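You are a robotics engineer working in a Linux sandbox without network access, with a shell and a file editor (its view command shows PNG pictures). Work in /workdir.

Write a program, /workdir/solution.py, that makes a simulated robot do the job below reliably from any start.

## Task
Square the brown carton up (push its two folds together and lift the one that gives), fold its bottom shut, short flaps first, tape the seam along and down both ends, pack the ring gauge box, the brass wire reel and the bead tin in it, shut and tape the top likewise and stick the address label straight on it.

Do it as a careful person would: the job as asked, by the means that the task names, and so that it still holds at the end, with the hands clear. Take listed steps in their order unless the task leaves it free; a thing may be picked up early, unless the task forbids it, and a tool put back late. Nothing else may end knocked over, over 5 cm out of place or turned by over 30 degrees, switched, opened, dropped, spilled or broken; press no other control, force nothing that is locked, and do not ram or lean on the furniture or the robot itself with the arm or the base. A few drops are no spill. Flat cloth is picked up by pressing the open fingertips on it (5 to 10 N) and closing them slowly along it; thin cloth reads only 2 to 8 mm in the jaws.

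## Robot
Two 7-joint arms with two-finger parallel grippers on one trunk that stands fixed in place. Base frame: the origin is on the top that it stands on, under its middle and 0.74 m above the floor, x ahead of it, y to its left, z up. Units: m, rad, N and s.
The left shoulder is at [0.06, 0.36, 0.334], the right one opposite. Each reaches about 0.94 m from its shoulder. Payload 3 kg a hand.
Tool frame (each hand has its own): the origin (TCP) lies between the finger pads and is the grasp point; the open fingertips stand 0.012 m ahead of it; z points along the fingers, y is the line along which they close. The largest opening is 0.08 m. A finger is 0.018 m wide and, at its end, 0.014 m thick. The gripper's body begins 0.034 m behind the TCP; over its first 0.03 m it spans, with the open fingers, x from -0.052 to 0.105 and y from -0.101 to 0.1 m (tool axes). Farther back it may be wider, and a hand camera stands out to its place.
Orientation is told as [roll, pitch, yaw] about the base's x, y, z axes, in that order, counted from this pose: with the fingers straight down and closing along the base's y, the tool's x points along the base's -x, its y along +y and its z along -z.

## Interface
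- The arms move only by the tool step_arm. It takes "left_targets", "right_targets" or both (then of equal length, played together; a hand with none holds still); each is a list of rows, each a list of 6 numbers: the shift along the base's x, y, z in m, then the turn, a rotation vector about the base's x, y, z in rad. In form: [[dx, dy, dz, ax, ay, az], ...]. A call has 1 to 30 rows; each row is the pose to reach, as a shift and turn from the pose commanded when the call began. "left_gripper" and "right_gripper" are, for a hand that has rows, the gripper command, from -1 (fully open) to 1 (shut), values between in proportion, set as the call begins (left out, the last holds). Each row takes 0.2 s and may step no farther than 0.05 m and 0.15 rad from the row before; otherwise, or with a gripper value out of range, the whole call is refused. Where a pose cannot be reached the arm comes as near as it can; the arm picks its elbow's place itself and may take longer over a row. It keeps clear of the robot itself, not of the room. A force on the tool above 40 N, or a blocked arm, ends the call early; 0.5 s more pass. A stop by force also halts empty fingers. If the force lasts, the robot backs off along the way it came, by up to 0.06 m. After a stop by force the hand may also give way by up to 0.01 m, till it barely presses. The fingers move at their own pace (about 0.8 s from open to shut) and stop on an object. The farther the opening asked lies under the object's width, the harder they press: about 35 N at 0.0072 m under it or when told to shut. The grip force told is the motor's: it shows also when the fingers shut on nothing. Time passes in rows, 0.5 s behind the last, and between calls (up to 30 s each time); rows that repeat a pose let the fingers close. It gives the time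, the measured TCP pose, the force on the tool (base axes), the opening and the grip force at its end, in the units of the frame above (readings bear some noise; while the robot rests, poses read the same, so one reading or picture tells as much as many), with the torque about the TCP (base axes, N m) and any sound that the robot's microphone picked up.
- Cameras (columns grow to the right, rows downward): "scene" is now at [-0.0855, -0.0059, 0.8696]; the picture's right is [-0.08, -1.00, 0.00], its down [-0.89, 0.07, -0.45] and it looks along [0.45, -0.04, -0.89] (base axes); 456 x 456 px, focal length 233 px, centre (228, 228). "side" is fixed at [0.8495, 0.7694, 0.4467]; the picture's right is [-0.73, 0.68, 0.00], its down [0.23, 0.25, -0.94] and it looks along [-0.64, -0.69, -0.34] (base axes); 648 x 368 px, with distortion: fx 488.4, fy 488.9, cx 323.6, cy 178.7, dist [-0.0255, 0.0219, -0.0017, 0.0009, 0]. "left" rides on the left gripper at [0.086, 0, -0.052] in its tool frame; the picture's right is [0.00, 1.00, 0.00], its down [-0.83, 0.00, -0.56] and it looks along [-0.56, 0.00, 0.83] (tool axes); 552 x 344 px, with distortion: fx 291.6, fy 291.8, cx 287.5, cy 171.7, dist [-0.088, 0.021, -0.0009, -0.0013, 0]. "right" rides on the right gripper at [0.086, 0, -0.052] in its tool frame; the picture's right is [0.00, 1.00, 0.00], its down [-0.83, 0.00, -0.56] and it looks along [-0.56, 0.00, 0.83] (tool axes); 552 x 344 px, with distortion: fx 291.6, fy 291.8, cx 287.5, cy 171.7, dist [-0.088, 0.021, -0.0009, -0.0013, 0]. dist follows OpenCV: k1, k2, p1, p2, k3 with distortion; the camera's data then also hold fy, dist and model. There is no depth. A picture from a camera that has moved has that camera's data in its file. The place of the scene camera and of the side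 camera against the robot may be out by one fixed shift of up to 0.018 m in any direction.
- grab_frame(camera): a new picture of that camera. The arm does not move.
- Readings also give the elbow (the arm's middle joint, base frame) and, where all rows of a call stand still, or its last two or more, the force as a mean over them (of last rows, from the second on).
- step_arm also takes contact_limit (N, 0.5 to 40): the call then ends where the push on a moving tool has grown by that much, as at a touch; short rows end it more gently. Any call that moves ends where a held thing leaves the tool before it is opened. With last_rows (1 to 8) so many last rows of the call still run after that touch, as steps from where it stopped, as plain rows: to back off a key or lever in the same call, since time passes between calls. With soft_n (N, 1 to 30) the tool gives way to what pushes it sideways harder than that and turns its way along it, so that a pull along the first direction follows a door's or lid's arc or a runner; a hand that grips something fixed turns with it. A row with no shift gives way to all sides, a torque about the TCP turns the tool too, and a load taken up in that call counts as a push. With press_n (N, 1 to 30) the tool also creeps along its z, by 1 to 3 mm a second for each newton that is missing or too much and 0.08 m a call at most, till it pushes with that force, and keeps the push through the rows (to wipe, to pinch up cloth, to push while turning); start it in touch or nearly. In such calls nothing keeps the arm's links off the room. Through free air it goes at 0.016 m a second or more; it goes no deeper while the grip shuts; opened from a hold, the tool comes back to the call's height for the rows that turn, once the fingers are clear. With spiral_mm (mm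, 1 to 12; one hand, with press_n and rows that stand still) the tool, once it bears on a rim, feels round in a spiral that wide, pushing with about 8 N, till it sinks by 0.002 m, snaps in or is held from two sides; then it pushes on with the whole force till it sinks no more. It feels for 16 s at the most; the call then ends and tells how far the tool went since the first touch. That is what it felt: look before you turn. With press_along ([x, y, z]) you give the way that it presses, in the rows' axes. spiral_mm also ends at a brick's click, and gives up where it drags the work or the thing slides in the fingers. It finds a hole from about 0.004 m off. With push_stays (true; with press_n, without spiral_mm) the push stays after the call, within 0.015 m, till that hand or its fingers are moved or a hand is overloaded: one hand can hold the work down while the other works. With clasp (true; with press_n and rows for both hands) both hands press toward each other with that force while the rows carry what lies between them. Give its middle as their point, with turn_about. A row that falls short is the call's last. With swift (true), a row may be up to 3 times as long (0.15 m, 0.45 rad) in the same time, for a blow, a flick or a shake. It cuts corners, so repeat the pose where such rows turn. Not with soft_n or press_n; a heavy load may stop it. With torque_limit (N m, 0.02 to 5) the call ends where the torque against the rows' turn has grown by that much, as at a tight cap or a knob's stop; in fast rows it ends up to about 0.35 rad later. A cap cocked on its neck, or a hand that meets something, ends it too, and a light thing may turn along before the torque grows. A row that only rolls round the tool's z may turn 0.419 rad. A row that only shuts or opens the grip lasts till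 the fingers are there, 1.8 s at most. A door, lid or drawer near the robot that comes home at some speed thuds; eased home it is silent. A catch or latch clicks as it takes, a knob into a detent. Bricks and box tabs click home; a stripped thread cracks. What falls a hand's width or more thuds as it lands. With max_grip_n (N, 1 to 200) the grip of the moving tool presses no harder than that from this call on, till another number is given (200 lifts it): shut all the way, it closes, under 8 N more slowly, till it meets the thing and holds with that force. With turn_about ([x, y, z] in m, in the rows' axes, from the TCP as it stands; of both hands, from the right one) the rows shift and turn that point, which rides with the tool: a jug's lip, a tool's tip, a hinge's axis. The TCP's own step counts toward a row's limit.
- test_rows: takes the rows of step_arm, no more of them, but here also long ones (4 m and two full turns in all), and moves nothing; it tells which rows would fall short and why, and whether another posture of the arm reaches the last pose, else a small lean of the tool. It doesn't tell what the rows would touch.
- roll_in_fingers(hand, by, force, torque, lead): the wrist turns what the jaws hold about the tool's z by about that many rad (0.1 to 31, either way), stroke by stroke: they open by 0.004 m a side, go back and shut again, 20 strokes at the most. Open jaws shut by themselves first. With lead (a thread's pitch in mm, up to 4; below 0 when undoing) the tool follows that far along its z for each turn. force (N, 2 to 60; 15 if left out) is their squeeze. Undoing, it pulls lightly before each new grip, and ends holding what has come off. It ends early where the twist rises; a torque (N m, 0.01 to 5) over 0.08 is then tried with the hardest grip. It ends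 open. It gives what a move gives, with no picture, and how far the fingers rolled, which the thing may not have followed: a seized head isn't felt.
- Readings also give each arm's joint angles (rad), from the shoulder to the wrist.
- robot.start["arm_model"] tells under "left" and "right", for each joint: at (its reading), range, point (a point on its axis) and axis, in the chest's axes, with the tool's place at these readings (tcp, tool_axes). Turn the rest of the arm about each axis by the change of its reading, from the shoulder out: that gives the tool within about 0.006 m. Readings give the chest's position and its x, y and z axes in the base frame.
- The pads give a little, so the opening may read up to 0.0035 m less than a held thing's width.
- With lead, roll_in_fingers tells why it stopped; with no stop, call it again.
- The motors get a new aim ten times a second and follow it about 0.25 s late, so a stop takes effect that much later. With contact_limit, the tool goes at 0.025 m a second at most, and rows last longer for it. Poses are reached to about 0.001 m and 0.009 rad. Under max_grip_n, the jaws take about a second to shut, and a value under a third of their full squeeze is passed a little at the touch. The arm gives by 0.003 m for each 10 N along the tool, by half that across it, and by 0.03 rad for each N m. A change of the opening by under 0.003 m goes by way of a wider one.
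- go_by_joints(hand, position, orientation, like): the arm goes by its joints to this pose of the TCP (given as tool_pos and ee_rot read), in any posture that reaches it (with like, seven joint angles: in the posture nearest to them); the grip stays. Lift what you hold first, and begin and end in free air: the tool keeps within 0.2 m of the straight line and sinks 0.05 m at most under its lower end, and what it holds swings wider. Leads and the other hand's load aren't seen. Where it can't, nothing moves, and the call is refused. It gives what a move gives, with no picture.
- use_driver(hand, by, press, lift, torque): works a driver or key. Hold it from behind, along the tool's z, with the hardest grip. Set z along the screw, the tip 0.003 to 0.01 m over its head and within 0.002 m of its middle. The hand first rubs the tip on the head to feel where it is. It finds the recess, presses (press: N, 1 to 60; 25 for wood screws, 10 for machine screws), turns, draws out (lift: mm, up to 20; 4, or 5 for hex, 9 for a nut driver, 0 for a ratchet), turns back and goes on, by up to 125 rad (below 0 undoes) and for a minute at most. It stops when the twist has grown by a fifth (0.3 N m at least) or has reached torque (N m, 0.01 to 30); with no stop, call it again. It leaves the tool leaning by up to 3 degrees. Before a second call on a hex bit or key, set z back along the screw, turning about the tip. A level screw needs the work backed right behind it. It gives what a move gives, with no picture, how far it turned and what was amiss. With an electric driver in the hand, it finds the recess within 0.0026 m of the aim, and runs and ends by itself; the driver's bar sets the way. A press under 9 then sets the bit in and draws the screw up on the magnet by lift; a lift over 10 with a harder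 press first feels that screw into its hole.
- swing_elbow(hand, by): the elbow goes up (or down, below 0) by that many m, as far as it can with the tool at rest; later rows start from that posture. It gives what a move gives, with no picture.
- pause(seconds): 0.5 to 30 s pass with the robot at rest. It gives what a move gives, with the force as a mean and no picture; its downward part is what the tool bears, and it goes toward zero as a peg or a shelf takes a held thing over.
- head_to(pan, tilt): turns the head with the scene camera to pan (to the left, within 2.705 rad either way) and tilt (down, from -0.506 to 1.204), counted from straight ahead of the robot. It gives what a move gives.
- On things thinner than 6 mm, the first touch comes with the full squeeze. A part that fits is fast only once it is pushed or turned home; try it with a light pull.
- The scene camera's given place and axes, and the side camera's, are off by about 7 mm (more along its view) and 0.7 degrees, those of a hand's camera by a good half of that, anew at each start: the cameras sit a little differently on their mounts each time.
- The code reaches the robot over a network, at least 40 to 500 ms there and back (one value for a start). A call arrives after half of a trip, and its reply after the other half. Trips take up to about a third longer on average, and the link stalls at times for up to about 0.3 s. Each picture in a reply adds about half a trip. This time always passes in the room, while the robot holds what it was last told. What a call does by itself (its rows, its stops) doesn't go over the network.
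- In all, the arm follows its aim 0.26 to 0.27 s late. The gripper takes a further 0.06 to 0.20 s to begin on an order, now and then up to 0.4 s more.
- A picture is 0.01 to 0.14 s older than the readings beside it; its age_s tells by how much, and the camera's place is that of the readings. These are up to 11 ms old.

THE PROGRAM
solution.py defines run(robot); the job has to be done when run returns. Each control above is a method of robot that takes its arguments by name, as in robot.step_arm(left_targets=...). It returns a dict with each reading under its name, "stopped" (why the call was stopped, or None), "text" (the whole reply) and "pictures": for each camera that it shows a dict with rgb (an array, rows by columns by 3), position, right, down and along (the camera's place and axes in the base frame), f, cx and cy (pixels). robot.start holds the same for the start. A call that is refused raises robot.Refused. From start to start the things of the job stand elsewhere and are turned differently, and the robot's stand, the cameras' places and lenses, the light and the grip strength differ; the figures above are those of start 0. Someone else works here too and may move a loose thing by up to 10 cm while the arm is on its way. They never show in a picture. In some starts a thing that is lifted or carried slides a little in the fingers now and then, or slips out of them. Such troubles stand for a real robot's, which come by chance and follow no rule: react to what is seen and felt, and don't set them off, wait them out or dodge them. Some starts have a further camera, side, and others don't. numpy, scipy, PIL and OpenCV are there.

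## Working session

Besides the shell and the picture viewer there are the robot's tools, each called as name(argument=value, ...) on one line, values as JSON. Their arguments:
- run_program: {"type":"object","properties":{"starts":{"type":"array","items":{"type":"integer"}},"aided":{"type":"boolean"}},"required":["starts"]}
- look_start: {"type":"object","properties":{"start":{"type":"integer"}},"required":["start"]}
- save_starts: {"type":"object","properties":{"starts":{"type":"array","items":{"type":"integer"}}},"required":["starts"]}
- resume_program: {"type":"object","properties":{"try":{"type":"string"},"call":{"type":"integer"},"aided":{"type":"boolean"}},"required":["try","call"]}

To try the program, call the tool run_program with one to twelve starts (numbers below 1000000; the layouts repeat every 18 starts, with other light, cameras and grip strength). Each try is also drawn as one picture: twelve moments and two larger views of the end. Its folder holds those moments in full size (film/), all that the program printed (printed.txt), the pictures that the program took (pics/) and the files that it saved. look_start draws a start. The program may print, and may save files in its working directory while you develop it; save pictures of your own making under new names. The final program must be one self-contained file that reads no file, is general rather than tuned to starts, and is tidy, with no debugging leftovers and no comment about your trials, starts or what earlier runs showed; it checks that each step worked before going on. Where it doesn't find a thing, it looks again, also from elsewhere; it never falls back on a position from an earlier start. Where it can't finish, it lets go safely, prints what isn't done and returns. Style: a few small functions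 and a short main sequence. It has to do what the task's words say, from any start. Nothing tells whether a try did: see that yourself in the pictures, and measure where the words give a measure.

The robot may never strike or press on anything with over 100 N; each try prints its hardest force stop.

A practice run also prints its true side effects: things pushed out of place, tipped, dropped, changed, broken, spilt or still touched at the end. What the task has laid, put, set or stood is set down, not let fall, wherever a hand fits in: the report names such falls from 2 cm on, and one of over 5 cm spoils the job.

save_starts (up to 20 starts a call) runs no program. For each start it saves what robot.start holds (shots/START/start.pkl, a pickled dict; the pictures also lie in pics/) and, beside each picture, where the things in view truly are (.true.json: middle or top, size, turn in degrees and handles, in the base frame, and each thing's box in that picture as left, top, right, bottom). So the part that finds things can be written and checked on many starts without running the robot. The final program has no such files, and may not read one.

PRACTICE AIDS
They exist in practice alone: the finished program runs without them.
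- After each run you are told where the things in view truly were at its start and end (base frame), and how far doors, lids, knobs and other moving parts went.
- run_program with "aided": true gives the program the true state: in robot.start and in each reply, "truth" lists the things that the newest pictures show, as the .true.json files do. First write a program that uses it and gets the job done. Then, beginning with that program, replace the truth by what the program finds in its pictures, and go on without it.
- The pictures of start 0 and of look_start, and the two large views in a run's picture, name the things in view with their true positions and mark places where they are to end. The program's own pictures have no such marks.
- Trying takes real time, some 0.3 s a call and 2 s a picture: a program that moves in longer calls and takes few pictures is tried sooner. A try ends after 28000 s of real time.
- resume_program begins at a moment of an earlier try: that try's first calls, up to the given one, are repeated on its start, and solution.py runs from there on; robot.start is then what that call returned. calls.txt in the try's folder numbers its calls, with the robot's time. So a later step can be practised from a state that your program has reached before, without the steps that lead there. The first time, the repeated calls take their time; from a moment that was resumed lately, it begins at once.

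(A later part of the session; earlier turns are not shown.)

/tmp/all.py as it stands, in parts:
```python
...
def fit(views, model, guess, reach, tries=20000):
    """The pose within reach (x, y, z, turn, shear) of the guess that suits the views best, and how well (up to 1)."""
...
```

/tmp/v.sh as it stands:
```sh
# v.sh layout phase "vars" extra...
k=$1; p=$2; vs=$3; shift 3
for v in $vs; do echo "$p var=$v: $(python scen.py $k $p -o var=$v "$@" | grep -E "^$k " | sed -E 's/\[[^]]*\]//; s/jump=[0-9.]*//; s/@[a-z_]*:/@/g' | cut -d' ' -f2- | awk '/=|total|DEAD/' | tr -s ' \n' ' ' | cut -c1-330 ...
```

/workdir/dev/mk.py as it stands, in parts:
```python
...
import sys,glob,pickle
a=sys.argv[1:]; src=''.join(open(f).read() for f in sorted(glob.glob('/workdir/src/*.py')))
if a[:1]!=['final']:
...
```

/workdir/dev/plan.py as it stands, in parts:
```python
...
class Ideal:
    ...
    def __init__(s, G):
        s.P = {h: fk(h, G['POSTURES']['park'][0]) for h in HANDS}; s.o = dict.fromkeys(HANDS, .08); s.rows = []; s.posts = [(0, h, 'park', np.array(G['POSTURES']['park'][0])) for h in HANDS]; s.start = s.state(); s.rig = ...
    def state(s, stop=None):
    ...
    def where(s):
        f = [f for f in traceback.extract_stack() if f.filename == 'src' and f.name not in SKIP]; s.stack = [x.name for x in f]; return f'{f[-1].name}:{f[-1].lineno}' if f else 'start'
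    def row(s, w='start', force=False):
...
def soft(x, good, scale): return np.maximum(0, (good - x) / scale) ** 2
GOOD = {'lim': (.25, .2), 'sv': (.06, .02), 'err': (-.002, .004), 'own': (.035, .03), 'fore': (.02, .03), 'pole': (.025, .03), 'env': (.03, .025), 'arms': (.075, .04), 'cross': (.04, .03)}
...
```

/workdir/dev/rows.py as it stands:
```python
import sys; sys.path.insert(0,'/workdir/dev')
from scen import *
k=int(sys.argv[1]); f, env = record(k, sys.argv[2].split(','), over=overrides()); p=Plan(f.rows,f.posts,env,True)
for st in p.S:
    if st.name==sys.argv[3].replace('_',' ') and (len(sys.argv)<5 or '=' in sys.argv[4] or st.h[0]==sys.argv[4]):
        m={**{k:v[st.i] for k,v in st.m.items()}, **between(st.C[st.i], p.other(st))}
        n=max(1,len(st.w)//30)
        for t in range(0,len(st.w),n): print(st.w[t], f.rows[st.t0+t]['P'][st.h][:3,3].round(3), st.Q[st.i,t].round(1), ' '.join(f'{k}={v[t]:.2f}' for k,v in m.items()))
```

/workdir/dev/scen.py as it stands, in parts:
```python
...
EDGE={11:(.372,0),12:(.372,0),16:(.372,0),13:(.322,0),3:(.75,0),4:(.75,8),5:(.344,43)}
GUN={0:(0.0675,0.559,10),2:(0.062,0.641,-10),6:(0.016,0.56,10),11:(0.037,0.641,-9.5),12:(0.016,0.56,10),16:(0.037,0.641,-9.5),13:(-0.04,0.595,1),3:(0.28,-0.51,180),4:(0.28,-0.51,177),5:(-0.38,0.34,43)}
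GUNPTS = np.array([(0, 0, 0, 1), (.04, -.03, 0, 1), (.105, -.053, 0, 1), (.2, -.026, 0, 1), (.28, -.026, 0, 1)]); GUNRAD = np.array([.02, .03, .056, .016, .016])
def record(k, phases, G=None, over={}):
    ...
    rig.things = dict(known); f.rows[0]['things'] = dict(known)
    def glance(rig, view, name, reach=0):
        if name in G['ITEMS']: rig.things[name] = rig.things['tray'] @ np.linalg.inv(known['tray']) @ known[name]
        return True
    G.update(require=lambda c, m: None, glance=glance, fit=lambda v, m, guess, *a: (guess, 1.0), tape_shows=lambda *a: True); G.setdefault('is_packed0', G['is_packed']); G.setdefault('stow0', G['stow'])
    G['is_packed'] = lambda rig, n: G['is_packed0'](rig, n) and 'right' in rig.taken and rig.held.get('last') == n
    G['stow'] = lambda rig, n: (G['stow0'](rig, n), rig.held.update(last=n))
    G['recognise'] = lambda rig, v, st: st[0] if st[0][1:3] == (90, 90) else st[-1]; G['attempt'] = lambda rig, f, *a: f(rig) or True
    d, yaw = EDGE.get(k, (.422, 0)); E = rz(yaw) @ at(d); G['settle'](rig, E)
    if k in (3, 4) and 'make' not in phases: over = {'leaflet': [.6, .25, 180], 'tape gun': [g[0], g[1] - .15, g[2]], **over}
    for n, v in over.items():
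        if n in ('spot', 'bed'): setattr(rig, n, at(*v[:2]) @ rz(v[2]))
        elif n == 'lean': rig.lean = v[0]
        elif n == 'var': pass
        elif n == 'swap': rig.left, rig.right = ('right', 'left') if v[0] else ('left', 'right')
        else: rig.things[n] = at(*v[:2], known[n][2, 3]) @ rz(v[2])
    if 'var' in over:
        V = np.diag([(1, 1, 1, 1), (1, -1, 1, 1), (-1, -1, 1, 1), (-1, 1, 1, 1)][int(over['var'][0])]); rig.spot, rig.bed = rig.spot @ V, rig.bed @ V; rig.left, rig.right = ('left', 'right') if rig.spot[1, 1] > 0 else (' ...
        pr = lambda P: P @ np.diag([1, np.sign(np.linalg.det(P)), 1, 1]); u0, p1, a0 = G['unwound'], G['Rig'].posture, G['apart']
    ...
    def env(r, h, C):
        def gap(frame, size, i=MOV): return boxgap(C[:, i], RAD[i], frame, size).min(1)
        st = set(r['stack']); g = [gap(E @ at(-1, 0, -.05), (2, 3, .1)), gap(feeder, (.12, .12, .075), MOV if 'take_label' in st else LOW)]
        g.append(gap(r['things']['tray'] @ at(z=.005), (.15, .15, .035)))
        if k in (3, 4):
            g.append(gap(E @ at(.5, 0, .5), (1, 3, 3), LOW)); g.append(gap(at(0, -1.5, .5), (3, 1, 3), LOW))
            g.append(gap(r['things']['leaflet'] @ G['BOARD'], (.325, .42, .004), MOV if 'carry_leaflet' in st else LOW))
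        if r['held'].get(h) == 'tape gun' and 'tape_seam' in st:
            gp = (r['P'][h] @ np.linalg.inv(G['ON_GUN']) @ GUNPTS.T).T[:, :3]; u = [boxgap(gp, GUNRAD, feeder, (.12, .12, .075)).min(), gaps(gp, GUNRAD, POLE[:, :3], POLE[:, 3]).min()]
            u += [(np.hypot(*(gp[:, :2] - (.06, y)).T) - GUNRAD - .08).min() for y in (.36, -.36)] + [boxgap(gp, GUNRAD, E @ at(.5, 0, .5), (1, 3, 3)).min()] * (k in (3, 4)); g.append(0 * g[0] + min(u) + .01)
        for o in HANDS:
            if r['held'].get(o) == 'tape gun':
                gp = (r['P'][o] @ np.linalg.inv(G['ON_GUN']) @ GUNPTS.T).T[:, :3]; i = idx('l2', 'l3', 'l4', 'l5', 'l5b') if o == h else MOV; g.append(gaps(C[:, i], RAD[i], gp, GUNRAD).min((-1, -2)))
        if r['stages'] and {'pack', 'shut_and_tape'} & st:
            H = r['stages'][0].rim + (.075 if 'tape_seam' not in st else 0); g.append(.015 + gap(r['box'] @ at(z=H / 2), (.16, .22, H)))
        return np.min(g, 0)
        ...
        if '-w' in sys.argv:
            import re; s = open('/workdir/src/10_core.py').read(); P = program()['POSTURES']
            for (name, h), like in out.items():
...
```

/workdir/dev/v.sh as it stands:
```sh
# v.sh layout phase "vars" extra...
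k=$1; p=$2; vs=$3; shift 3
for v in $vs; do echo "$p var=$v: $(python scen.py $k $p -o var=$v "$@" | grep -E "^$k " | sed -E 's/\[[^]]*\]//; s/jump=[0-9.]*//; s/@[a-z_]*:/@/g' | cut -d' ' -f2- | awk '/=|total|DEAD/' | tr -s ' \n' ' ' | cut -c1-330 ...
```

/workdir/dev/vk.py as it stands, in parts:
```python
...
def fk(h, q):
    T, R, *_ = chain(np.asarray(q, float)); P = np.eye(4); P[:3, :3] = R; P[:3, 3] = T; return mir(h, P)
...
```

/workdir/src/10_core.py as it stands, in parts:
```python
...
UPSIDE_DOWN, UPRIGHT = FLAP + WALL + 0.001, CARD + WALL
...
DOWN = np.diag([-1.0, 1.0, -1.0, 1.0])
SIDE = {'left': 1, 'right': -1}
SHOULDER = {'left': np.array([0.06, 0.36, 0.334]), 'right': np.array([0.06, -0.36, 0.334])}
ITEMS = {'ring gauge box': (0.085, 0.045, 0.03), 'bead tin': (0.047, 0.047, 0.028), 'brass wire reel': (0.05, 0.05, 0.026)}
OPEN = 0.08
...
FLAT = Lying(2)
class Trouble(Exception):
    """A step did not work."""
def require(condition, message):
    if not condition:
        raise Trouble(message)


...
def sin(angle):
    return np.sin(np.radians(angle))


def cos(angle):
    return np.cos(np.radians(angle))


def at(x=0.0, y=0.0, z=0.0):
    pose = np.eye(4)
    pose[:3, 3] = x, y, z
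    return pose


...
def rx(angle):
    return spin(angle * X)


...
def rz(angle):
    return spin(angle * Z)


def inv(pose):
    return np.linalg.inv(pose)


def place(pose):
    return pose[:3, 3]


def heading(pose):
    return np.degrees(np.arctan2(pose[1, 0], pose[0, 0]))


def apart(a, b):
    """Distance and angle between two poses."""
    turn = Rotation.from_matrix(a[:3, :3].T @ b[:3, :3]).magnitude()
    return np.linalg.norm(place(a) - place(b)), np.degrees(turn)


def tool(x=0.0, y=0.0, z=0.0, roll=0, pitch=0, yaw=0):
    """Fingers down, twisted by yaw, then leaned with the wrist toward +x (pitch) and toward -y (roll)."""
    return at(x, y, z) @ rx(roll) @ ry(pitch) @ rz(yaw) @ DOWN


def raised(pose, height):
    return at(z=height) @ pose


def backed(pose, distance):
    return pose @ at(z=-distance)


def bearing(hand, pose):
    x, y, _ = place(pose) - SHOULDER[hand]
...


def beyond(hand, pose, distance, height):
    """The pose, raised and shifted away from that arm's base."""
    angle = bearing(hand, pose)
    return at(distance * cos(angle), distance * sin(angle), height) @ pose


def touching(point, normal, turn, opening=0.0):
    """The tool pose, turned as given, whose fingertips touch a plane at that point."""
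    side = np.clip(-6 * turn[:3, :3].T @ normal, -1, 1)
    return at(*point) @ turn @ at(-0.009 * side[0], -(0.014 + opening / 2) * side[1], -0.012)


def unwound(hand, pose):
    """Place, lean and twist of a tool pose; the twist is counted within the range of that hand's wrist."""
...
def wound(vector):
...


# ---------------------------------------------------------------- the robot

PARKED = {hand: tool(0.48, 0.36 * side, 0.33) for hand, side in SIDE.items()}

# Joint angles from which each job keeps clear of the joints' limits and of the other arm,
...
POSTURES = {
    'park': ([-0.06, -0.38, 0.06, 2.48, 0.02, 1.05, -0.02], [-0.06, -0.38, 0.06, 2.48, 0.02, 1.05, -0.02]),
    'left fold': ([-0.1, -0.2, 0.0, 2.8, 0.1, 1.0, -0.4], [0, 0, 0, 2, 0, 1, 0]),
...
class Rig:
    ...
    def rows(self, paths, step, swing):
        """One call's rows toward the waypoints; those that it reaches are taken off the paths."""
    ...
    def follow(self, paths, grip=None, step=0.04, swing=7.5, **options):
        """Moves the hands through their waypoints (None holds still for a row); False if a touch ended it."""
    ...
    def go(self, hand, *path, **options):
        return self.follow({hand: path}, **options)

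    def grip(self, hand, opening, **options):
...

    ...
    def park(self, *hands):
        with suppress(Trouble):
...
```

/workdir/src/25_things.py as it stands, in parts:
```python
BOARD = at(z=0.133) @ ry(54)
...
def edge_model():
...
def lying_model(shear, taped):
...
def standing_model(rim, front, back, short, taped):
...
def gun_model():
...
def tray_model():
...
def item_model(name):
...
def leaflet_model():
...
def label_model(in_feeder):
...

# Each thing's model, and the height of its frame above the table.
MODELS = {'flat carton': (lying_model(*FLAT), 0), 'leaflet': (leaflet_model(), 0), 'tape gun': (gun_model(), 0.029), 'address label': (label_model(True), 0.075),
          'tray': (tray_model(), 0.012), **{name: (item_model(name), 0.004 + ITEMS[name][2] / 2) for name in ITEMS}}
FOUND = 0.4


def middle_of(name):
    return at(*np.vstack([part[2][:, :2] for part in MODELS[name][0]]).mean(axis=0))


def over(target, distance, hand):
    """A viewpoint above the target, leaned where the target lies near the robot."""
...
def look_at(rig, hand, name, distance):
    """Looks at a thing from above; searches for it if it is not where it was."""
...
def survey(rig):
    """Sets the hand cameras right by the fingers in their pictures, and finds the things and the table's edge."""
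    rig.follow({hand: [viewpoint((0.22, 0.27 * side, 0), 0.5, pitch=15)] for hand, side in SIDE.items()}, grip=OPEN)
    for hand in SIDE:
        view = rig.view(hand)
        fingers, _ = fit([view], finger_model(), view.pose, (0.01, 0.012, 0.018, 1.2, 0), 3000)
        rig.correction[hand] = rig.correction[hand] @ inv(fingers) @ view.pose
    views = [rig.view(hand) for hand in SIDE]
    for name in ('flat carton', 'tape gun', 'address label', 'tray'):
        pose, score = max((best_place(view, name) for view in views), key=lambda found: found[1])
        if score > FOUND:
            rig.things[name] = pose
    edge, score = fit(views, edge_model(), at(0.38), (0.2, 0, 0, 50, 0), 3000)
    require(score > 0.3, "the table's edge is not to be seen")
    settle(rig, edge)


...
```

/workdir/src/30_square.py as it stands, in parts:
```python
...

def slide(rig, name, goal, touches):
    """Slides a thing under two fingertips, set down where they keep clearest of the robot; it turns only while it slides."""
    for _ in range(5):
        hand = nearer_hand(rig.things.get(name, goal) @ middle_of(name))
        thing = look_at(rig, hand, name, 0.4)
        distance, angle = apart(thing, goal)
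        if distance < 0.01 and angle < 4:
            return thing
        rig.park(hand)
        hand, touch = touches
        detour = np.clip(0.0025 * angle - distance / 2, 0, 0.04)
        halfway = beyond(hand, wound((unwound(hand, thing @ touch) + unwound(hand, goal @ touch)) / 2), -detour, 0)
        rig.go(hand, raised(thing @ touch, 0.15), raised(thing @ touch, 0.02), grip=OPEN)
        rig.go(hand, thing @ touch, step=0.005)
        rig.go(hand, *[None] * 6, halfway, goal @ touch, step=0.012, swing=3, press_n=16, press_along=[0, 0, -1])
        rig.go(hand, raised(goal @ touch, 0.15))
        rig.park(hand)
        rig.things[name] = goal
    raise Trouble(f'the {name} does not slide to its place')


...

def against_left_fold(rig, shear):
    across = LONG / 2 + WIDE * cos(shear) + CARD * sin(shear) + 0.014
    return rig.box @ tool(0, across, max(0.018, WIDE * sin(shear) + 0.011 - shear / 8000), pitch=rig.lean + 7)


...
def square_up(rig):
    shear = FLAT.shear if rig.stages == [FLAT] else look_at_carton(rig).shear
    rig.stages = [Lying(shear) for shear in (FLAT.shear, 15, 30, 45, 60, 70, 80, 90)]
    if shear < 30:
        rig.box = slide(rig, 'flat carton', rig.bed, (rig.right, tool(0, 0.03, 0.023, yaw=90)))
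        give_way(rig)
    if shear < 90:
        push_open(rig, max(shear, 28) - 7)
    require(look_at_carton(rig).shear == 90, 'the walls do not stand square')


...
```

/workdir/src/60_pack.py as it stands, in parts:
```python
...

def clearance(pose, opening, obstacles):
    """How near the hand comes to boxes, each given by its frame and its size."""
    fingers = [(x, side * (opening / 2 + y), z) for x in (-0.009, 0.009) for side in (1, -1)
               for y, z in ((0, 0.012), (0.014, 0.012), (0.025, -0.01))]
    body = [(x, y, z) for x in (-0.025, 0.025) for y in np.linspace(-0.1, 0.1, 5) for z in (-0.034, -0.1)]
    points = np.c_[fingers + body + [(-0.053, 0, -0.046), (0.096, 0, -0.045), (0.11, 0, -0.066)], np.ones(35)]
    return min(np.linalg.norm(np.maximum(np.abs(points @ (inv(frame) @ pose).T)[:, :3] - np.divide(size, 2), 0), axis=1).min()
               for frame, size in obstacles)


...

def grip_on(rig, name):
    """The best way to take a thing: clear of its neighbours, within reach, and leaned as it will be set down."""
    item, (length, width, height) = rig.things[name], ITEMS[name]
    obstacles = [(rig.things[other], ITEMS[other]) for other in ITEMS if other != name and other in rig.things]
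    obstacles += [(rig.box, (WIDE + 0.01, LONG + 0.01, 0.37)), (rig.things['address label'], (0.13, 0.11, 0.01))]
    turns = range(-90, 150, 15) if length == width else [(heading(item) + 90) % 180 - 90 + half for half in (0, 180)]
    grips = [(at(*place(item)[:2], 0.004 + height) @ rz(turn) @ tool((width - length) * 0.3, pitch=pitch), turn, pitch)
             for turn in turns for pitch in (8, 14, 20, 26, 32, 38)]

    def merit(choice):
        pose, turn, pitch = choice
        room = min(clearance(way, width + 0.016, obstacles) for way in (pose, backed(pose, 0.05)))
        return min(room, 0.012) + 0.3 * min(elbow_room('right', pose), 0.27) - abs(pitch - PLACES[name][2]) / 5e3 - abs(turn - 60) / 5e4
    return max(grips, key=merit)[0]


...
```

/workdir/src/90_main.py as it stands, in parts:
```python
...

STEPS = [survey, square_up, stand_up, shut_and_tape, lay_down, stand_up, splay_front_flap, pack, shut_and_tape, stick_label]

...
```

View /tmp/m.png

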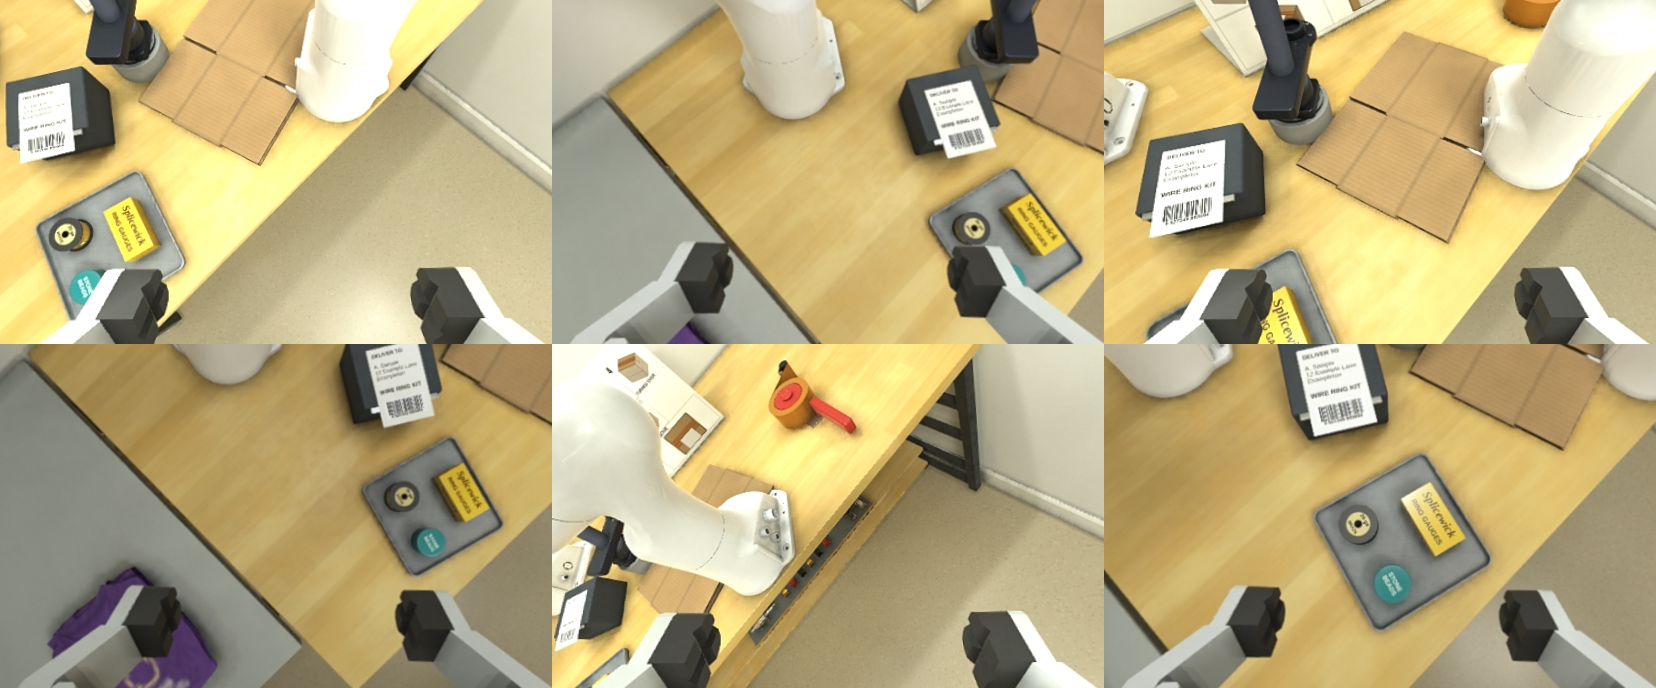

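```bash
cd /workdir; cp -r src /tmp/src_056; python - <<'E'
def sub(p, *pairs):
    p='/workdir/src/'+p; s=open(p).read()
    for a,b in zip(pairs[::2],pairs[1::2]):
        assert s.count(a)==1,(p,a,s.count(a)); s=s.replace(a,b)
    open(p,'w').write(s)
def between(p,a,b):
    s=open('/workdir/src/'+p).read(); return s[s.index(a):s.index(b)]
sub('10_core.py', between('10_core.py','def beyond','def touching'), '''def eased(hand, pose, distance, height):
    """The pose, raised and shifted toward the middle of that arm's reach."""
    angle = bearing(hand, pose)
    distance *= np.interp(np.linalg.norm((place(pose) - SHOULDER[hand])[:2]), [0.4, 0.5], [1, -1])
    return at(distance * cos(angle), distance * sin(angle), height) @ pose


''',
'''

# ---------------------------------------------------------------- the robot
''','''

def around(hand, start, end):
    """The waypoints after the start that lead to the end, round that arm's base where the way is long."""
    if start is None or end is None or abs(bearing(hand, end) - bearing(hand, start)) < 70:
        return [end]
    half = at(*SHOULDER[hand]) @ rz((bearing(hand, end) - bearing(hand, start)) / 2) @ at(*-SHOULDER[hand])
    middle = wound((unwound(hand, half @ start) + unwound(hand, inv(half) @ end)) / 2)
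    return around(hand, start, middle) + around(hand, middle, end)


def clearance(pose, opening, obstacles):
    """How near the hand and its wrist come to the robot's fixed parts and to boxes, each given by frame and size."""
    fingers = [(x, side * (opening / 2 + y), z, 0) for x in (-0.009, 0.009) for side in (1, -1)
               for y, z in ((0, 0.012), (0.014, 0.012), (0.025, -0.01))]
    body = [(x, y, z, 0) for x in (-0.025, 0.025) for y in np.linspace(-0.1, 0.1, 5) for z in (-0.034, -0.1)]
    others = [(-0.053, 0, -0.046, 0), (0.096, 0, -0.045, 0), (0.11, 0, -0.066, 0), (0, 0, -0.17, 0.07), (0, 0, -0.24, 0.08)]
    balls = np.array(fingers + body + others)
    points = np.c_[balls[:, :3], np.ones(len(balls))]
    outside = [np.abs(points @ (inv(frame) @ pose).T)[:, :3] - np.divide(size, 2) for frame, size in FIXED_PARTS + obstacles]
    return (np.linalg.norm(np.maximum(outside, 0), axis=2) - balls[:, 3]).min()


def elbow_room(hand, pose):
    """The distance of the arm's wrist from its shoulder; the arm cannot fold to less than 0.22."""
    away = place(backed(pose, 0.207)) - SHOULDER[hand]
    level = away * [1, 1, 0] - pose[:3, 2] * (away[:2] @ pose[:2, 2])
    return np.linalg.norm(away - 0.088 * level / np.linalg.norm(level))


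# ---------------------------------------------------------------- the robot

FIXED_PARTS = [(at(z=0.05), (0.15, 0.07, 0.1)), (at(-0.025, 0, 0.25), (0.09, 0.04, 0.5))]
FIXED_PARTS += [(at(x, 0.36 * side, z), size) for side in SIDE.values() for x, z, size in
                ((0.03, 0.06, (0.2, 0.15, 0.12)), (0.06, 0.2, (0.12, 0.12, 0.2)), (0.06, 0.36, (0.14, 0.24, 0.18)))]''',
'''        return self.follow({hand: path}, **options)
''','''        path = [pose for start, end in zip([self.pose(hand), *path], path) for pose in around(hand, start, end)]
        return self.follow({hand: path}, **options)
''')
sub('60_pack.py', between('60_pack.py','def clearance','def grip_on'), '')
import re,glob
for f in glob.glob('/workdir/src/*.py'):
    s=open(f).read(); open(f,'w').write(s.replace('beyond(','eased('))
sub('25_things.py', between('25_things.py','# Each thing','FOUND = '), '''# Each thing's model, and the height of its frame above the table.
MODELS = {
    'flat carton': (lying_model(*FLAT), 0),
    'shut carton': (standing_model(UPRIGHT, 90, 90, 90, True), 0),
    'leaflet': (leaflet_model(), 0),
    'tape gun': (gun_model(), 0.029),
    'address label': (label_model(True), 0.075),
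    'tray': (tray_model(), 0.012),
    **{name: (item_model(name), 0.004 + ITEMS[name][2] / 2) for name in ITEMS},
}
''')
s=open('/workdir/src/25_things.py').read(); s=s[:s.index('    edge, score = fit(views, edge_model()')].rstrip('\n')+'''
    rig.views = views


'''; open('/workdir/src/25_things.py','w').write(s)
open('/workdir/src/27_room.py','w').write('''# ---------------------------------------------------------------- making room

def fingertips(x, y, z, turns, pitch=0):
    return [at(x, y, z + 0.011) @ rz(turn) @ tool(pitch=pitch) for turn in turns]


# The poses, in a thing's frame, by which a hand may slide it, best first, and the opening of the fingers.
HANDLES = {
    'flat carton': ([pose for x in (0, 0.04, -0.04) for y in (0.03, -0.04) for pose in fingertips(x, y, 0.012, [90])], OPEN),
    'shut carton': (fingertips(0, 0, UPRIGHT, range(0, 360, 90)), OPEN),
    'tape gun': (fingertips(0.105, -0.0534, 0.031, range(0, 360, 30), 22), 0.035),
    'tray': ([pose for x in (0, 0.01, -0.01) for y in (0, 0.01, -0.01) for pose in fingertips(x, y, -0.007, range(0, 360, 90))], 0),
    'leaflet': ([BOARD @ at(-0.03, -0.198) @ rx(90) @ DOWN], 0.04),
}


def best_handle(rig, hand, name):
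    handles, opening = HANDLES[name]
    items = [(rig.things[item], ITEMS[item]) for item in ITEMS if item in rig.things]

    def merit(handle):
        pose = rig.things[name] @ handle
        twist = abs(unwound(hand, pose)[6] - bearing(hand, pose) + 20 * SIDE[hand])
        return min(clearance(pose, opening, items), 0.05) + 0.3 * min(elbow_room(hand, pose), 0.27) - max(twist, 45) / 5e4
    return max(handles, key=merit)


def slide(rig, hand, name, goal):
    """Slides a thing over the table, pressing on it or, if it is the leaflet, pinching it."""
    for _ in range(5):
        looker = 'left' if rig.things.get(name, goal)[1, 3] > 0 else 'right'
        thing = look_at(rig, looker, name, 0.4)
        rig.homes.setdefault(name, thing)
        rig.park(looker)
        if name in ('tray', 'shut carton'):
            goal = at(*place(goal)) @ rz(heading(thing))
        distance, angle = apart(thing, goal)
        if distance < 0.012 and angle < 4:
            return thing
        handle = best_handle(rig, hand, name)
        start, end = thing @ handle, goal @ handle
        rig.go(hand, raised(backed(start, 0.04), 0.13), backed(start, 0.025), grip=HANDLES[name][1])
        rig.go(hand, start, step=0.005)
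        if name == 'leaflet':
            require(rig.grip(hand, 0) > 0.0003, 'the leaflet is not in the fingers')
            rig.go(hand, end, step=0.015, swing=3)
            rig.grip(hand, 0.03)
        else:
            # A thing under the fingertips turns only while it slides, so a short way takes a detour.
            halfway = eased(hand, wound((unwound(hand, start) + unwound(hand, end)) / 2), np.clip(0.0025 * angle - distance / 2, 0, 0.04), 0)
            rig.go(hand, *[None] * 6, halfway, end, step=0.012, swing=3, press_n=16, press_along=[0, 0, -1])
        rig.go(hand, backed(end, 0.04), raised(backed(end, 0.04), 0.13))
        rig.park(hand)
        rig.things[name] = goal
    raise Trouble(f'the {name} does not slide to its place')


def settle(rig, edge):
    """Chooses where the carton is to stand and to lie, and gives where things that are in the way there are to go."""
    if edge is None:
        rig.left, rig.right = 'right', 'left'
        rig.spot, rig.bed = at(0.52, -0.09) @ rz(200), at(0.52, -0.14) @ rz(200)
        rig.lean, rig.front, rig.last_place = 0, -1, at(0.28, -0.22)
        return {'leaflet': at(0.62, -0.75) @ rz(180), 'tape gun': at(0.34, -0.56, 0.029) @ rz(230)}
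    rig.spot = at(min(0.288, edge[0, 3] - 0.089), 0.135) @ rz(-12)
    rig.bed = at(min(0.278, edge[0, 3] - 0.054), 0.135) @ rz(-12)
    rig.lean, rig.front = 20, 1
    return {}


def make_room(rig):
    """The hand on the gun's side will tape; if it is the right one, the carton's front has to face the robot."""
    gun = rig.things['tape gun'] if 'tape gun' in rig.things else look_at(rig, 'left', 'tape gun', 0.4)
    edge, score = fit(rig.views, edge_model(), at(0.38), (0.2, 0, 0, 50, 0), 3000)
    require(gun[1, 3] < 0 or score > 0.3, "the table's edge is not to be seen")
    for name, goal in settle(rig, edge if gun[1, 3] > 0 else None).items():
        slide(rig, 'right', name, goal)


def put_back(rig):
    """Slides the carton out of the way, and what was moved to make room back to its place."""
    rig.homes.pop('flat carton', None)
    if rig.homes:
        rig.things.setdefault('shut carton', rig.box)
        slide(rig, rig.right, 'shut carton', rig.last_place)
    for name in [name for name in rig.homes if name != 'shut carton']:
        slide(rig, 'right', name, rig.homes[name])


''')
sub('30_square.py', between('30_square.py','def slide','def against_left_fold'), '', "slide(rig, 'flat carton', rig.bed, (rig.right, tool(0, 0.03, 0.023, yaw=90)))", "slide(rig, rig.right, 'flat carton', rig.bed)")
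sub('90_main.py', "STEPS = [survey, square_up,", "STEPS = [survey, make_room, square_up,", "stick_label]", "stick_label, put_back]")
sub('../dev/scen.py', "3:(0.28,-0.51,180),4:(0.28,-0.51,177),5:(-0.38,0.34,43)", "3:(0.283,-0.605,190),4:(0.289,-0.597,177),5:(-0.369,0.433,45)",
 "G['settle'](rig, E)", "aside = G['settle'](rig, None if k in (3, 4) else E); rig.views = []",
 "    if k in (3, 4) and 'make' not in phases: over = {'leaflet': [.6, .25, 180], 'tape gun': [g[0], g[1] - .15, g[2]], **over}\n",
 "    for n in list(aside):\n        if n in over: aside[n] = at(*over[n][:2], known[n][2, 3]) @ rz(over[n][2])\n    over = {n: v for n, v in over.items() if n not in aside}; G['settle'] = lambda *a: aside\n    if not {'make', 'all'} & set(phases): rig.homes = {n: known[n] for n in aside}; rig.things.update(aside); f.rows[0]['things'] = dict(rig.things)\n",
 "MOV if 'carry_leaflet' in st else LOW", "MOV if 'slide' in st and {'make_room', 'put_back'} & st else LOW",
 "        if r['stages'] and {'pack'", "        if 'put_back' in st and 'shut carton' in r['things']: g.append(.01 + gap(r['things']['shut carton'] @ at(z=.05), (.16, .22, .105), LOW))\n        if r['stages'] and {'pack'")
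E
cd dev; for k in 0 13; do python scen.py $k all; done; for p in make put; do sh v.sh 3 $p 0; sh v.sh 4 $p 0; done
```

```text
0 park L [-0.0 -0.4 0.0 2.5 0.0 1.0 -0.0] jump=3.4
0 taping L [-1.2 0.5 1.1 2.0 -0.5 1.4 -0.2] arms=0.031@tape_seam:967
0 beside the gun R [-0.1 -0.5 1.2 2.5 0.6 0.9 0.9] pole=-0.033@hold_back_flap:979 arms=0.031@tape_seam:967
0 left end L [-0.5 1.2 0.7 1.4 0.3 2.4 -0.6] lim4=0.069@lay_down:1039 err=-0.010@lay_down:1038
0 park L [-0.0 -0.4 0.0 2.5 0.0 1.0 -0.0] jump=3.7
0 park R [-0.0 -0.4 0.0 2.5 0.0 1.0 -0.0] env=-0.046@stow:1138
0 park L [-0.0 -0.4 0.0 2.5 0.0 1.0 -0.0] jump=3.4
0 taping L [-1.2 0.5 1.1 2.0 -0.5 1.4 -0.2] arms=0.042@tape_seam:967
0 beside the gun R [-0.4 -0.4 1.6 2.5 0.7 0.7 0.9] pole=-0.054@hold_back_flap:979 arms=0.042@tape_seam:967
0 total 36.8
13 park L [-0.0 -0.4 0.0 2.5 0.0 1.0 -0.0] lim4=0.010@fold_short_flaps:861
13 front flap L [-0.9 1.1 1.8 2.0 -0.5 1.9 -2.1] jump=2.5
13 park L [-0.0 -0.4 0.0 2.5 0.0 1.0 -0.0] lim4=0.035@close_in:591 jump=3.3
13 beside the gun R [0.1 -0.6 1.2 2.6 0.7 0.9 1.0] pole=-0.007@hold_back_flap:979
13 gun back L [0.0 0.3 -0.3 2.0 -0.0 1.3 -0.6] lim4=0.036@put_down:917
13 left end L [-0.6 1.1 0.7 1.7 0.2 2.3 -0.7] lim4=0.041@lay_down:1039
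13 park L [-0.0 -0.4 0.0 2.5 0.0 1.0 -0.0] jump=3.7
13 park R [-0.0 -0.4 0.0 2.5 0.0 1.0 -0.0] env=-0.046@stow:1138
13 park L [-0.0 -0.4 0.0 2.5 0.0 1.0 -0.0] lim4=0.010@fold_short_flaps:861
13 back flap R [0.8 -0.3 0.7 2.7 0.7 0.6 -0.5] sv=0.042@fold_long_flaps:891
13 park L [-0.0 -0.4 0.0 2.5 0.0 1.0 -0.0] lim4=0.035@close_in:591 jump=3.4
13 beside the gun R [-0.1 -0.4 1.5 2.6 0.7 0.7 1.0] pole=-0.023@tape_seam:971
13 gun back L [0.0 0.3 -0.3 2.0 -0.0 1.3 -0.6] lim4=0.036@put_down:917
13 total 32.5
make var=0: park R env=-0.056@689 park R lim4=0.073@680 total 13.0 
make var=0: park L cross=-0.010@679 park R env=-0.053@683 cross=-0.010@679 park R lim4=0.015@680 total 18.5 
put var=0: park R lim4=0.028@688 total 2.3 
put var=0: park L cross=-0.009@689 park R cross=-0.009@689 park R lim4=-0.088@689 sv=0.044@688 err=-0.005@689 own=0.002@688 total 10.9 
```

```bash
cd /workdir/dev; python - <<'E'
s=open('rows.py').read()
s=s.replace("n=max(1,len(st.w)//30)","n=max(1,len(st.w)//int(__import__('os').environ.get('N',14)))").replace("' '.join(f'{k}={v[t]:.2f}' for k,v in m.items())","' '.join(f'{k}={v[t:t+n].min():.2f}' for k,v in m.items() if soft(v[t:t+n].min(),*GOOD[k])>.3)").replace("st.w[t], ","st.w[t].split(':')[1] if ':' in st.w[t] else '', ")
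open('rows.py','w').write(s)
E
cat ../src/*.py > /tmp/all.py; for n in 679 680 683 688 689; do echo "$n: $(sed -n ${n}p /tmp/all.py | cut -c1-110)"; done; python rows.py 4 make park r
```

```text
679:         rig.go(hand, raised(backed(start, 0.04), 0.13), backed(start, 0.025), grip=HANDLES[name][1])
680:         rig.go(hand, start, step=0.005)
683:             rig.go(hand, end, step=0.015, swing=3)
688:             rig.go(hand, *[None] * 6, halfway, end, step=0.012, swing=3, press_n=16, press_along=[0, 0, -1])
689:         rig.go(hand, backed(end, 0.04), raised(backed(end, 0.04), 0.13))
 [ 0.48 -0.36  0.33] [-0.1 -0.4  0.1  2.5  0.   1.  -0. ] 
571 [ 0.48 -0.33  0.32] [-0.  -0.3  0.1  2.4  0.   1.1  0. ] 
571 [ 0.48 -0.3   0.32] [-0.  -0.3  0.1  2.4  0.1  1.2  0.1] 
571 [ 0.48 -0.27  0.31] [ 0.  -0.2  0.2  2.3  0.1  1.3  0.2] 
571 [ 0.48 -0.23  0.31] [ 0.  -0.1  0.2  2.2  0.1  1.4  0.2] 
302 [ 0.48 -0.27  0.32] [ 0.  -0.2  0.2  2.3  0.1  1.3  0.2] 
302 [ 0.48 -0.3   0.32] [-0.  -0.3  0.1  2.4  0.1  1.2  0.1] 
302 [ 0.48 -0.33  0.33] [-0.  -0.3  0.1  2.4  0.   1.1  0. ] 
302 [ 0.48 -0.36  0.33] [-0.1 -0.4  0.1  2.5  0.   1.  -0. ] 
305 [ 0.48 -0.36  0.33] [-0.  -0.4  0.   2.5  0.   1.  -0. ] 
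679 [ 0.48 -0.26  0.32] [ 0.1 -0.3  0.3  2.4 -0.4  1.1 -0.1] 
679 [ 0.49 -0.17  0.31] [ 0.2  0.1  0.5  2.1 -0.7  1.5 -0.3] 
679 [ 0.49 -0.07  0.3 ] [ 0.5  0.5  0.6  1.7 -1.   2.1 -0.7] cross=-0.01
679 [0.5  0.   0.26] [ 0.7  0.9  0.5  1.3 -1.2  2.4 -1.3] cross=-0.00
680 [ 0.5  -0.04  0.16] [ 0.6  1.   0.5  1.4 -1.2  2.3 -1.1] env=0.01
683 [ 0.53 -0.12  0.16] [ 0.5  0.9  0.5  1.6 -1.2  2.2 -1.1] env=-0.04
683 [ 0.56 -0.24  0.16] [ 0.3  0.8  0.4  1.8 -1.3  2.1 -1. ] env=-0.05
683 [ 0.58 -0.35  0.16] [ 0.1  0.7  0.3  2.  -1.4  1.9 -1.1] env=-0.05
683 [ 0.61 -0.47  0.16] [-0.   0.7  0.2  2.  -1.5  1.8 -1.1] env=-0.05
684 [ 0.64 -0.55  0.16] [-0.1  0.7  0.1  1.9 -1.6  1.7 -1.2] env=-0.05
689 [ 0.64 -0.51  0.26] [-0.1  0.5  0.2  2.  -1.5  1.7 -1.3] env=-0.04
302 [ 0.6  -0.48  0.3 ] [-0.1  0.2  0.3  2.1 -1.3  1.5 -1. ] 
302 [ 0.56 -0.44  0.31] [-0.2 -0.   0.3  2.3 -0.9  1.2 -0.6] 
302 [ 0.52 -0.4   0.32] [-0.2 -0.2  0.2  2.4 -0.4  1.  -0.3] 
302 [ 0.48 -0.36  0.33] [-0.2 -0.4  0.1  2.5  0.1  1.  -0.1] 
305 [ 0.48 -0.36  0.33] [-0.  -0.4  0.   2.5  0.   1.  -0. ] 
571 [ 0.49 -0.4   0.33] [-0.1 -0.3 -0.   2.4  0.   1.1 -0.1] 
571 [ 0.49 -0.43  0.33] [-0.1 -0.3 -0.1  2.4  0.   1.1 -0.2] 
571 [ 0.5  -0.47  0.32] [-0.1 -0.2 -0.1  2.3 -0.   1.1 -0.3] 
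571 [ 0.51 -0.51  0.32] [-0.2 -0.2 -0.2  2.3  0.   1.1 -0.3] 
571 [ 0.51 -0.55  0.32] [-0.2 -0.1 -0.2  2.2  0.   1.2 -0.4] 
571 [ 0.52 -0.58  0.32] [-0.2 -0.  -0.2  2.1  0.   1.2 -0.5] 
571 [ 0.52 -0.62  0.31] [-0.3  0.1 -0.3  2.   0.   1.2 -0.5] 
571 [ 0.53 -0.66  0.31] [-0.3  0.2 -0.3  1.9  0.1  1.3 -0.6] 
571 [ 0.54 -0.69  0.31] [-0.3  0.3 -0.3  1.8  0.1  1.4 -0.7] 
571 [ 0.54 -0.73  0.3 ] [-0.4  0.4 -0.3  1.6  0.1  1.4 -0.7] 
571 [ 0.55 -0.77  0.3 ] [-0.4  0.5 -0.3  1.4  0.1  1.5 -0.8] 
571 [ 0.55 -0.8   0.3 ] [-0.5  0.6 -0.3  1.2  0.1  1.6 -0.8] 
302 [ 0.55 -0.77  0.3 ] [-0.4  0.5 -0.3  1.4  0.1  1.5 -0.8] 
302 [ 0.54 -0.73  0.3 ] [-0.4  0.4 -0.3  1.6  0.1  1.4 -0.7] 
302 [ 0.54 -0.69  0.31] [-0.3  0.3 -0.3  1.8  0.1  1.4 -0.7] 
302 [ 0.53 -0.66  0.31] [-0.3  0.2 -0.3  1.9  0.1  1.3 -0.6] 
302 [ 0.52 -0.62  0.31] [-0.2  0.1 -0.3  2.   0.   1.2 -0.5] 
302 [ 0.52 -0.58  0.32] [-0.2 -0.  -0.3  2.1  0.   1.2 -0.5] 
302 [ 0.51 -0.55  0.32] [-0.2 -0.1 -0.2  2.2  0.   1.2 -0.4] 
302 [ 0.51 -0.51  0.32] [-0.1 -0.2 -0.2  2.3 -0.   1.1 -0.3] 
302 [ 0.5  -0.47  0.32] [-0.1 -0.2 -0.1  2.3 -0.   1.1 -0.2] 
302 [ 0.49 -0.43  0.33] [-0.1 -0.3 -0.1  2.4 -0.   1.1 -0.2] 
302 [ 0.49 -0.4   0.33] [-0.1 -0.3 -0.   2.4  0.   1.1 -0.1] 
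302 [ 0.48 -0.36  0.33] [-0.  -0.4  0.   2.5  0.   1.  -0. ] 
305 [ 0.48 -0.36  0.33] [-0.  -0.4  0.   2.5  0.   1.  -0. ] 
571 [ 0.45 -0.39  0.33] [-0.1 -0.4 -0.   2.5  0.   1.2 -0.1] 
571 [ 0.43 -0.42  0.32] [-0.1 -0.4 -0.   2.5 -0.   1.3 -0.2] 
571 [ 0.4  -0.45  0.32] [-0.1 -0.4 -0.1  2.4 -0.1  1.4 -0.2] 
571 [ 0.38 -0.48  0.32] [-0.2 -0.3 -0.1  2.4 -0.1  1.5 -0.3] 
571 [ 0.35 -0.51  0.32] [-0.2 -0.3 -0.2  2.4 -0.2  1.6 -0.4] 
571 [ 0.33 -0.54  0.31] [-0.2 -0.3 -0.2  2.4 -0.2  1.7 -0.4] 
571 [ 0.3  -0.56  0.31] [-0.3 -0.2 -0.2  2.4 -0.3  1.7 -0.5] 
571 [ 0.28 -0.59  0.31] [-0.3 -0.2 -0.3  2.3 -0.4  1.8 -0.6] 
302 [ 0.3  -0.56  0.31] [-0.3 -0.2 -0.2  2.4 -0.3  1.7 -0.5] 
302 [ 0.33 -0.54  0.31] [-0.2 -0.3 -0.2  2.4 -0.2  1.7 -0.4] 
302 [ 0.35 -0.51  0.32] [-0.2 -0.3 -0.2  2.4 -0.2  1.6 -0.4] 
302 [ 0.38 -0.48  0.32] [-0.2 -0.3 -0.1  2.4 -0.1  1.5 -0.3] 
302 [ 0.4  -0.45  0.32] [-0.1 -0.4 -0.1  2.4 -0.1  1.4 -0.2] 
302 [ 0.43 -0.42  0.32] [-0.1 -0.4 -0.   2.5 -0.   1.3 -0.2] 
302 [ 0.45 -0.39  0.33] [-0.1 -0.4 -0.   2.5  0.   1.2 -0.1] 
302 [ 0.48 -0.36  0.33] [-0.  -0.4  0.   2.5  0.   1.  -0. ] 
305 [ 0.48 -0.36  0.33] [-0.  -0.4  0.   2.5  0.   1.  -0. ] 
679 [ 0.43 -0.39  0.32] [-0.1 -0.5 -0.   2.6  0.1  1.1  0. ] 
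679 [ 0.39 -0.42  0.3 ] [-0.2 -0.6 -0.1  2.7  0.1  1.1  0.1] 
679 [ 0.34 -0.46  0.28] [-0.3 -0.7 -0.1  2.8  0.1  1.2  0.2] 
679 [ 0.29 -0.49  0.27] [-0.4 -0.7 -0.2  2.9  0.   1.2  0.2] 
679 [ 0.24 -0.52  0.25] [-0.5 -0.7 -0.3  2.9 -0.1  1.3  0.2] 
679 [ 0.19 -0.55  0.24] [-0.7 -0.7 -0.3  2.9 -0.1  1.3  0.3] lim=0.10
679 [ 0.19 -0.55  0.17] [-0.7 -0.5 -0.4  3.  -0.2  1.   0.2] lim=0.04
679 [ 0.19 -0.55  0.09] [-0.6 -0.2 -0.4  3.  -0.1  0.7  0.2] lim=0.01
688 [ 0.2  -0.55  0.07] [-0.5 -0.1 -0.4  3.  -0.   0.6  0. ] lim=0.06
688 [ 0.22 -0.58  0.07] [-0.5  0.  -0.4  2.9 -0.1  0.6 -0.1] 
688 [ 0.23 -0.6   0.07] [-0.5  0.1 -0.4  2.8 -0.2  0.6 -0.2] 
688 [ 0.23 -0.61  0.07] [-0.5  0.1 -0.4  2.8 -0.3  0.6 -0.3] 
688 [ 0.23 -0.61  0.07] [-0.5  0.1 -0.4  2.8 -0.4  0.6 -0.3] 
689 [ 0.25 -0.61  0.14] [-0.5 -0.2 -0.4  2.8 -0.4  0.9 -0.3] 
689 [ 0.25 -0.61  0.21] [-0.5 -0.4 -0.4  2.7 -0.4  1.1 -0.4] 
302 [ 0.27 -0.58  0.25] [-0.4 -0.5 -0.3  2.7 -0.3  1.2 -0.3] 
302 [ 0.32 -0.53  0.27] [-0.3 -0.5 -0.2  2.7 -0.2  1.2 -0.3] 
302 [ 0.38 -0.47  0.29] [-0.2 -0.5 -0.1  2.7 -0.1  1.2 -0.2] 
302 [ 0.43 -0.41  0.31] [-0.1 -0.5 -0.   2.6 -0.   1.1 -0.1] 
302 [ 0.48 -0.36  0.33] [-0.1 -0.4  0.1  2.5  0.   1.  -0. ] 
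305 [ 0.48 -0.36  0.33] [-0.  -0.4  0.   2.5  0.   1.  -0. ] 
571 [ 0.46 -0.39  0.33] [-0.1 -0.4 -0.   2.5  0.   1.1 -0.1] 
571 [ 0.45 -0.43  0.33] [-0.1 -0.4 -0.1  2.4 -0.   1.2 -0.2] 
571 [ 0.43 -0.46  0.33] [-0.1 -0.4 -0.1  2.4 -0.1  1.3 -0.2] 
571 [ 0.41 -0.49  0.33] [-0.2 -0.3 -0.2  2.4 -0.1  1.4 -0.3] 
571 [ 0.39 -0.53  0.33] [-0.2 -0.3 -0.2  2.3 -0.1  1.5 -0.4] 
571 [ 0.38 -0.56  0.33] [-0.2 -0.2 -0.2  2.3 -0.2  1.5 -0.5] 
571 [ 0.36 -0.59  0.32] [-0.3 -0.2 -0.3  2.3 -0.2  1.6 -0.5] 
571 [ 0.34 -0.63  0.32] [-0.3 -0.1 -0.3  2.2 -0.3  1.6 -0.6] 
571 [ 0.32 -0.66  0.32] [-0.3 -0.  -0.3  2.1 -0.3  1.7 -0.7] 
571 [ 0.31 -0.69  0.32] [-0.4  0.  -0.4  2.1 -0.4  1.7 -0.7] 
302 [ 0.32 -0.66  0.32] [-0.3 -0.  -0.3  2.1 -0.3  1.7 -0.7] 
302 [ 0.34 -0.63  0.32] [-0.3 -0.1 -0.3  2.2 -0.3  1.6 -0.6] 
302 [ 0.36 -0.59  0.32] [-0.3 -0.2 -0.3  2.3 -0.2  1.6 -0.5] 
302 [ 0.38 -0.56  0.33] [-0.2 -0.2 -0.2  2.3 -0.2  1.5 -0.4] 
302 [ 0.39 -0.53  0.33] [-0.2 -0.3 -0.2  2.3 -0.1  1.5 -0.4] 
302 [ 0.41 -0.49  0.33] [-0.2 -0.3 -0.2  2.4 -0.1  1.4 -0.3] 
302 [ 0.43 -0.46  0.33] [-0.1 -0.4 -0.1  2.4 -0.1  1.3 -0.2] 
302 [ 0.45 -0.43  0.33] [-0.1 -0.4 -0.1  2.4 -0.   1.2 -0.2] 
302 [ 0.46 -0.39  0.33] [-0.1 -0.4 -0.   2.5  0.   1.1 -0.1] 
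302 [ 0.48 -0.36  0.33] [-0.  -0.4  0.   2.5  0.   1.  -0. ] 
305 [ 0.48 -0.36  0.33] [-0.  -0.4  0.   2.5  0.   1.  -0. ] 
```

```bash
cd /workdir; cat > dev/ed.py <<'E'
def sub(p, *pairs):
    p='/workdir/src/'+p; s=open(p).read()
    for a,b in zip(pairs[::2],pairs[1::2]):
        assert s.count(a)==1,(p,a,s.count(a)); s=s.replace(a,b)
    open(p,'w').write(s)
def between(p,a,b=None):
    s=open('/workdir/src/'+p).read(); i=s.index(a); return s[i:s.index(b,i) if b else None]
E
cd dev; python - <<'E'
from ed import *
sub('27_room.py', between('27_room.py','def best_handle','def slide'), '''def best_handle(rig, hand, name, goal):
    handles, opening = HANDLES[name]
    items = [(rig.things[item], ITEMS[item]) for item in ITEMS if item in rig.things]

    def merit(pose):
        twist = abs(unwound(hand, pose)[6] - bearing(hand, pose) + 20 * SIDE[hand])
        return min(clearance(pose, opening, items), 0.05) + 0.3 * min(elbow_room(hand, pose), 0.28) - max(twist, 45) / 5e4
    return max(handles, key=lambda handle: min(merit(rig.things[name] @ handle), merit(goal @ handle)))


''', "best_handle(rig, hand, name)\n", "best_handle(rig, hand, name, goal)\n", "range(0, 360, 30), 22)", "range(0, 360, 15), 30)", "at(0.62, -0.75) @ rz(180)", "at(0.53, -0.76) @ rz(180)")
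sub('10_core.py', "PARKED = {hand: tool(0.48, 0.36 * side, 0.33) for hand, side in SIDE.items()}", "PARKED = {hand: tool(0.45, 0.517 * side, 0.33, yaw=22 * side) for hand, side in SIDE.items()}",
 "'park': ([-0.06, -0.38, 0.06, 2.48, 0.02, 1.05, -0.02], [-0.06, -0.38, 0.06, 2.48, 0.02, 1.05, -0.02])", "'park': ([-0.44, -0.38, 0.06, 2.48, 0.02, 1.05, -0.02], [-0.44, -0.38, 0.06, 2.48, 0.02, 1.05, -0.02])")
s=open('rows.py').read()
s=s.replace("for t in range(0,len(st.w),n): print(","for t in range(0,len(st.w),n):\n          if '-a' in sys.argv or any(soft(v[t:t+n].min(),*GOOD[k])>.55 for k,v in m.items()): print(")
open('rows.py','w').write(s)
s=open('plan.py').read()
s=s.replace("return f'{f[-1].name}:{f[-1].lineno}' if f else 'start'","return f'{f[-1].name}:{f[-1].name[:4]}+{f[-1].lineno - s.G[f[-1].name].__code__.co_firstlineno if f[-1].name in s.G else f[-1].lineno}' if f else 'start'").replace("        s.P = {h: fk(h, G","        s.G = G; s.P = {h: fk(h, G")
open('plan.py','w').write(s)
E
for p in make put square stand; do sh v.sh 3 $p 0; sh v.sh 4 $p 0; done
```

```text
make var=0: park R env=-0.047@slid+18 total 9.8 
make var=0: park R env=-0.049@slid+18 total 10.4 
put var=0: total 0.2 
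put var=0: total 0.5 
square var=0: park R lim7=0.024@come+3 left fold R env=-0.013@come+8 left fold R env=0.007@come+8 park L env=0.001@look+5 total 7.7 
square var=0: park L env=-0.011@slid+23 park R lim7=0.024@come+3 left fold R env=-0.013@come+8 left fold R env=0.007@come+8 park L env=-0.005@look+5 total 10.7 
stand var=0: park L env=0.001@look+5 park L sv=0.032@stan+9 err=-0.009@stan+9 pole=-0.056@stan+9 arms=0.022@stan+9 park R arms=0.013@stan+10 upper flap L arms=0.013@stan+10 park L env=0.001@look+5 total 21.2 
stand var=0: park L env=-0.005@look+5 park L sv=0.032@stan+9 err=-0.009@stan+9 pole=-0.056@stan+9 arms=0.022@stan+9 park R arms=0.013@stan+10 upper flap L arms=0.013@stan+10 park L env=-0.012@look+5 total 23.5 
```

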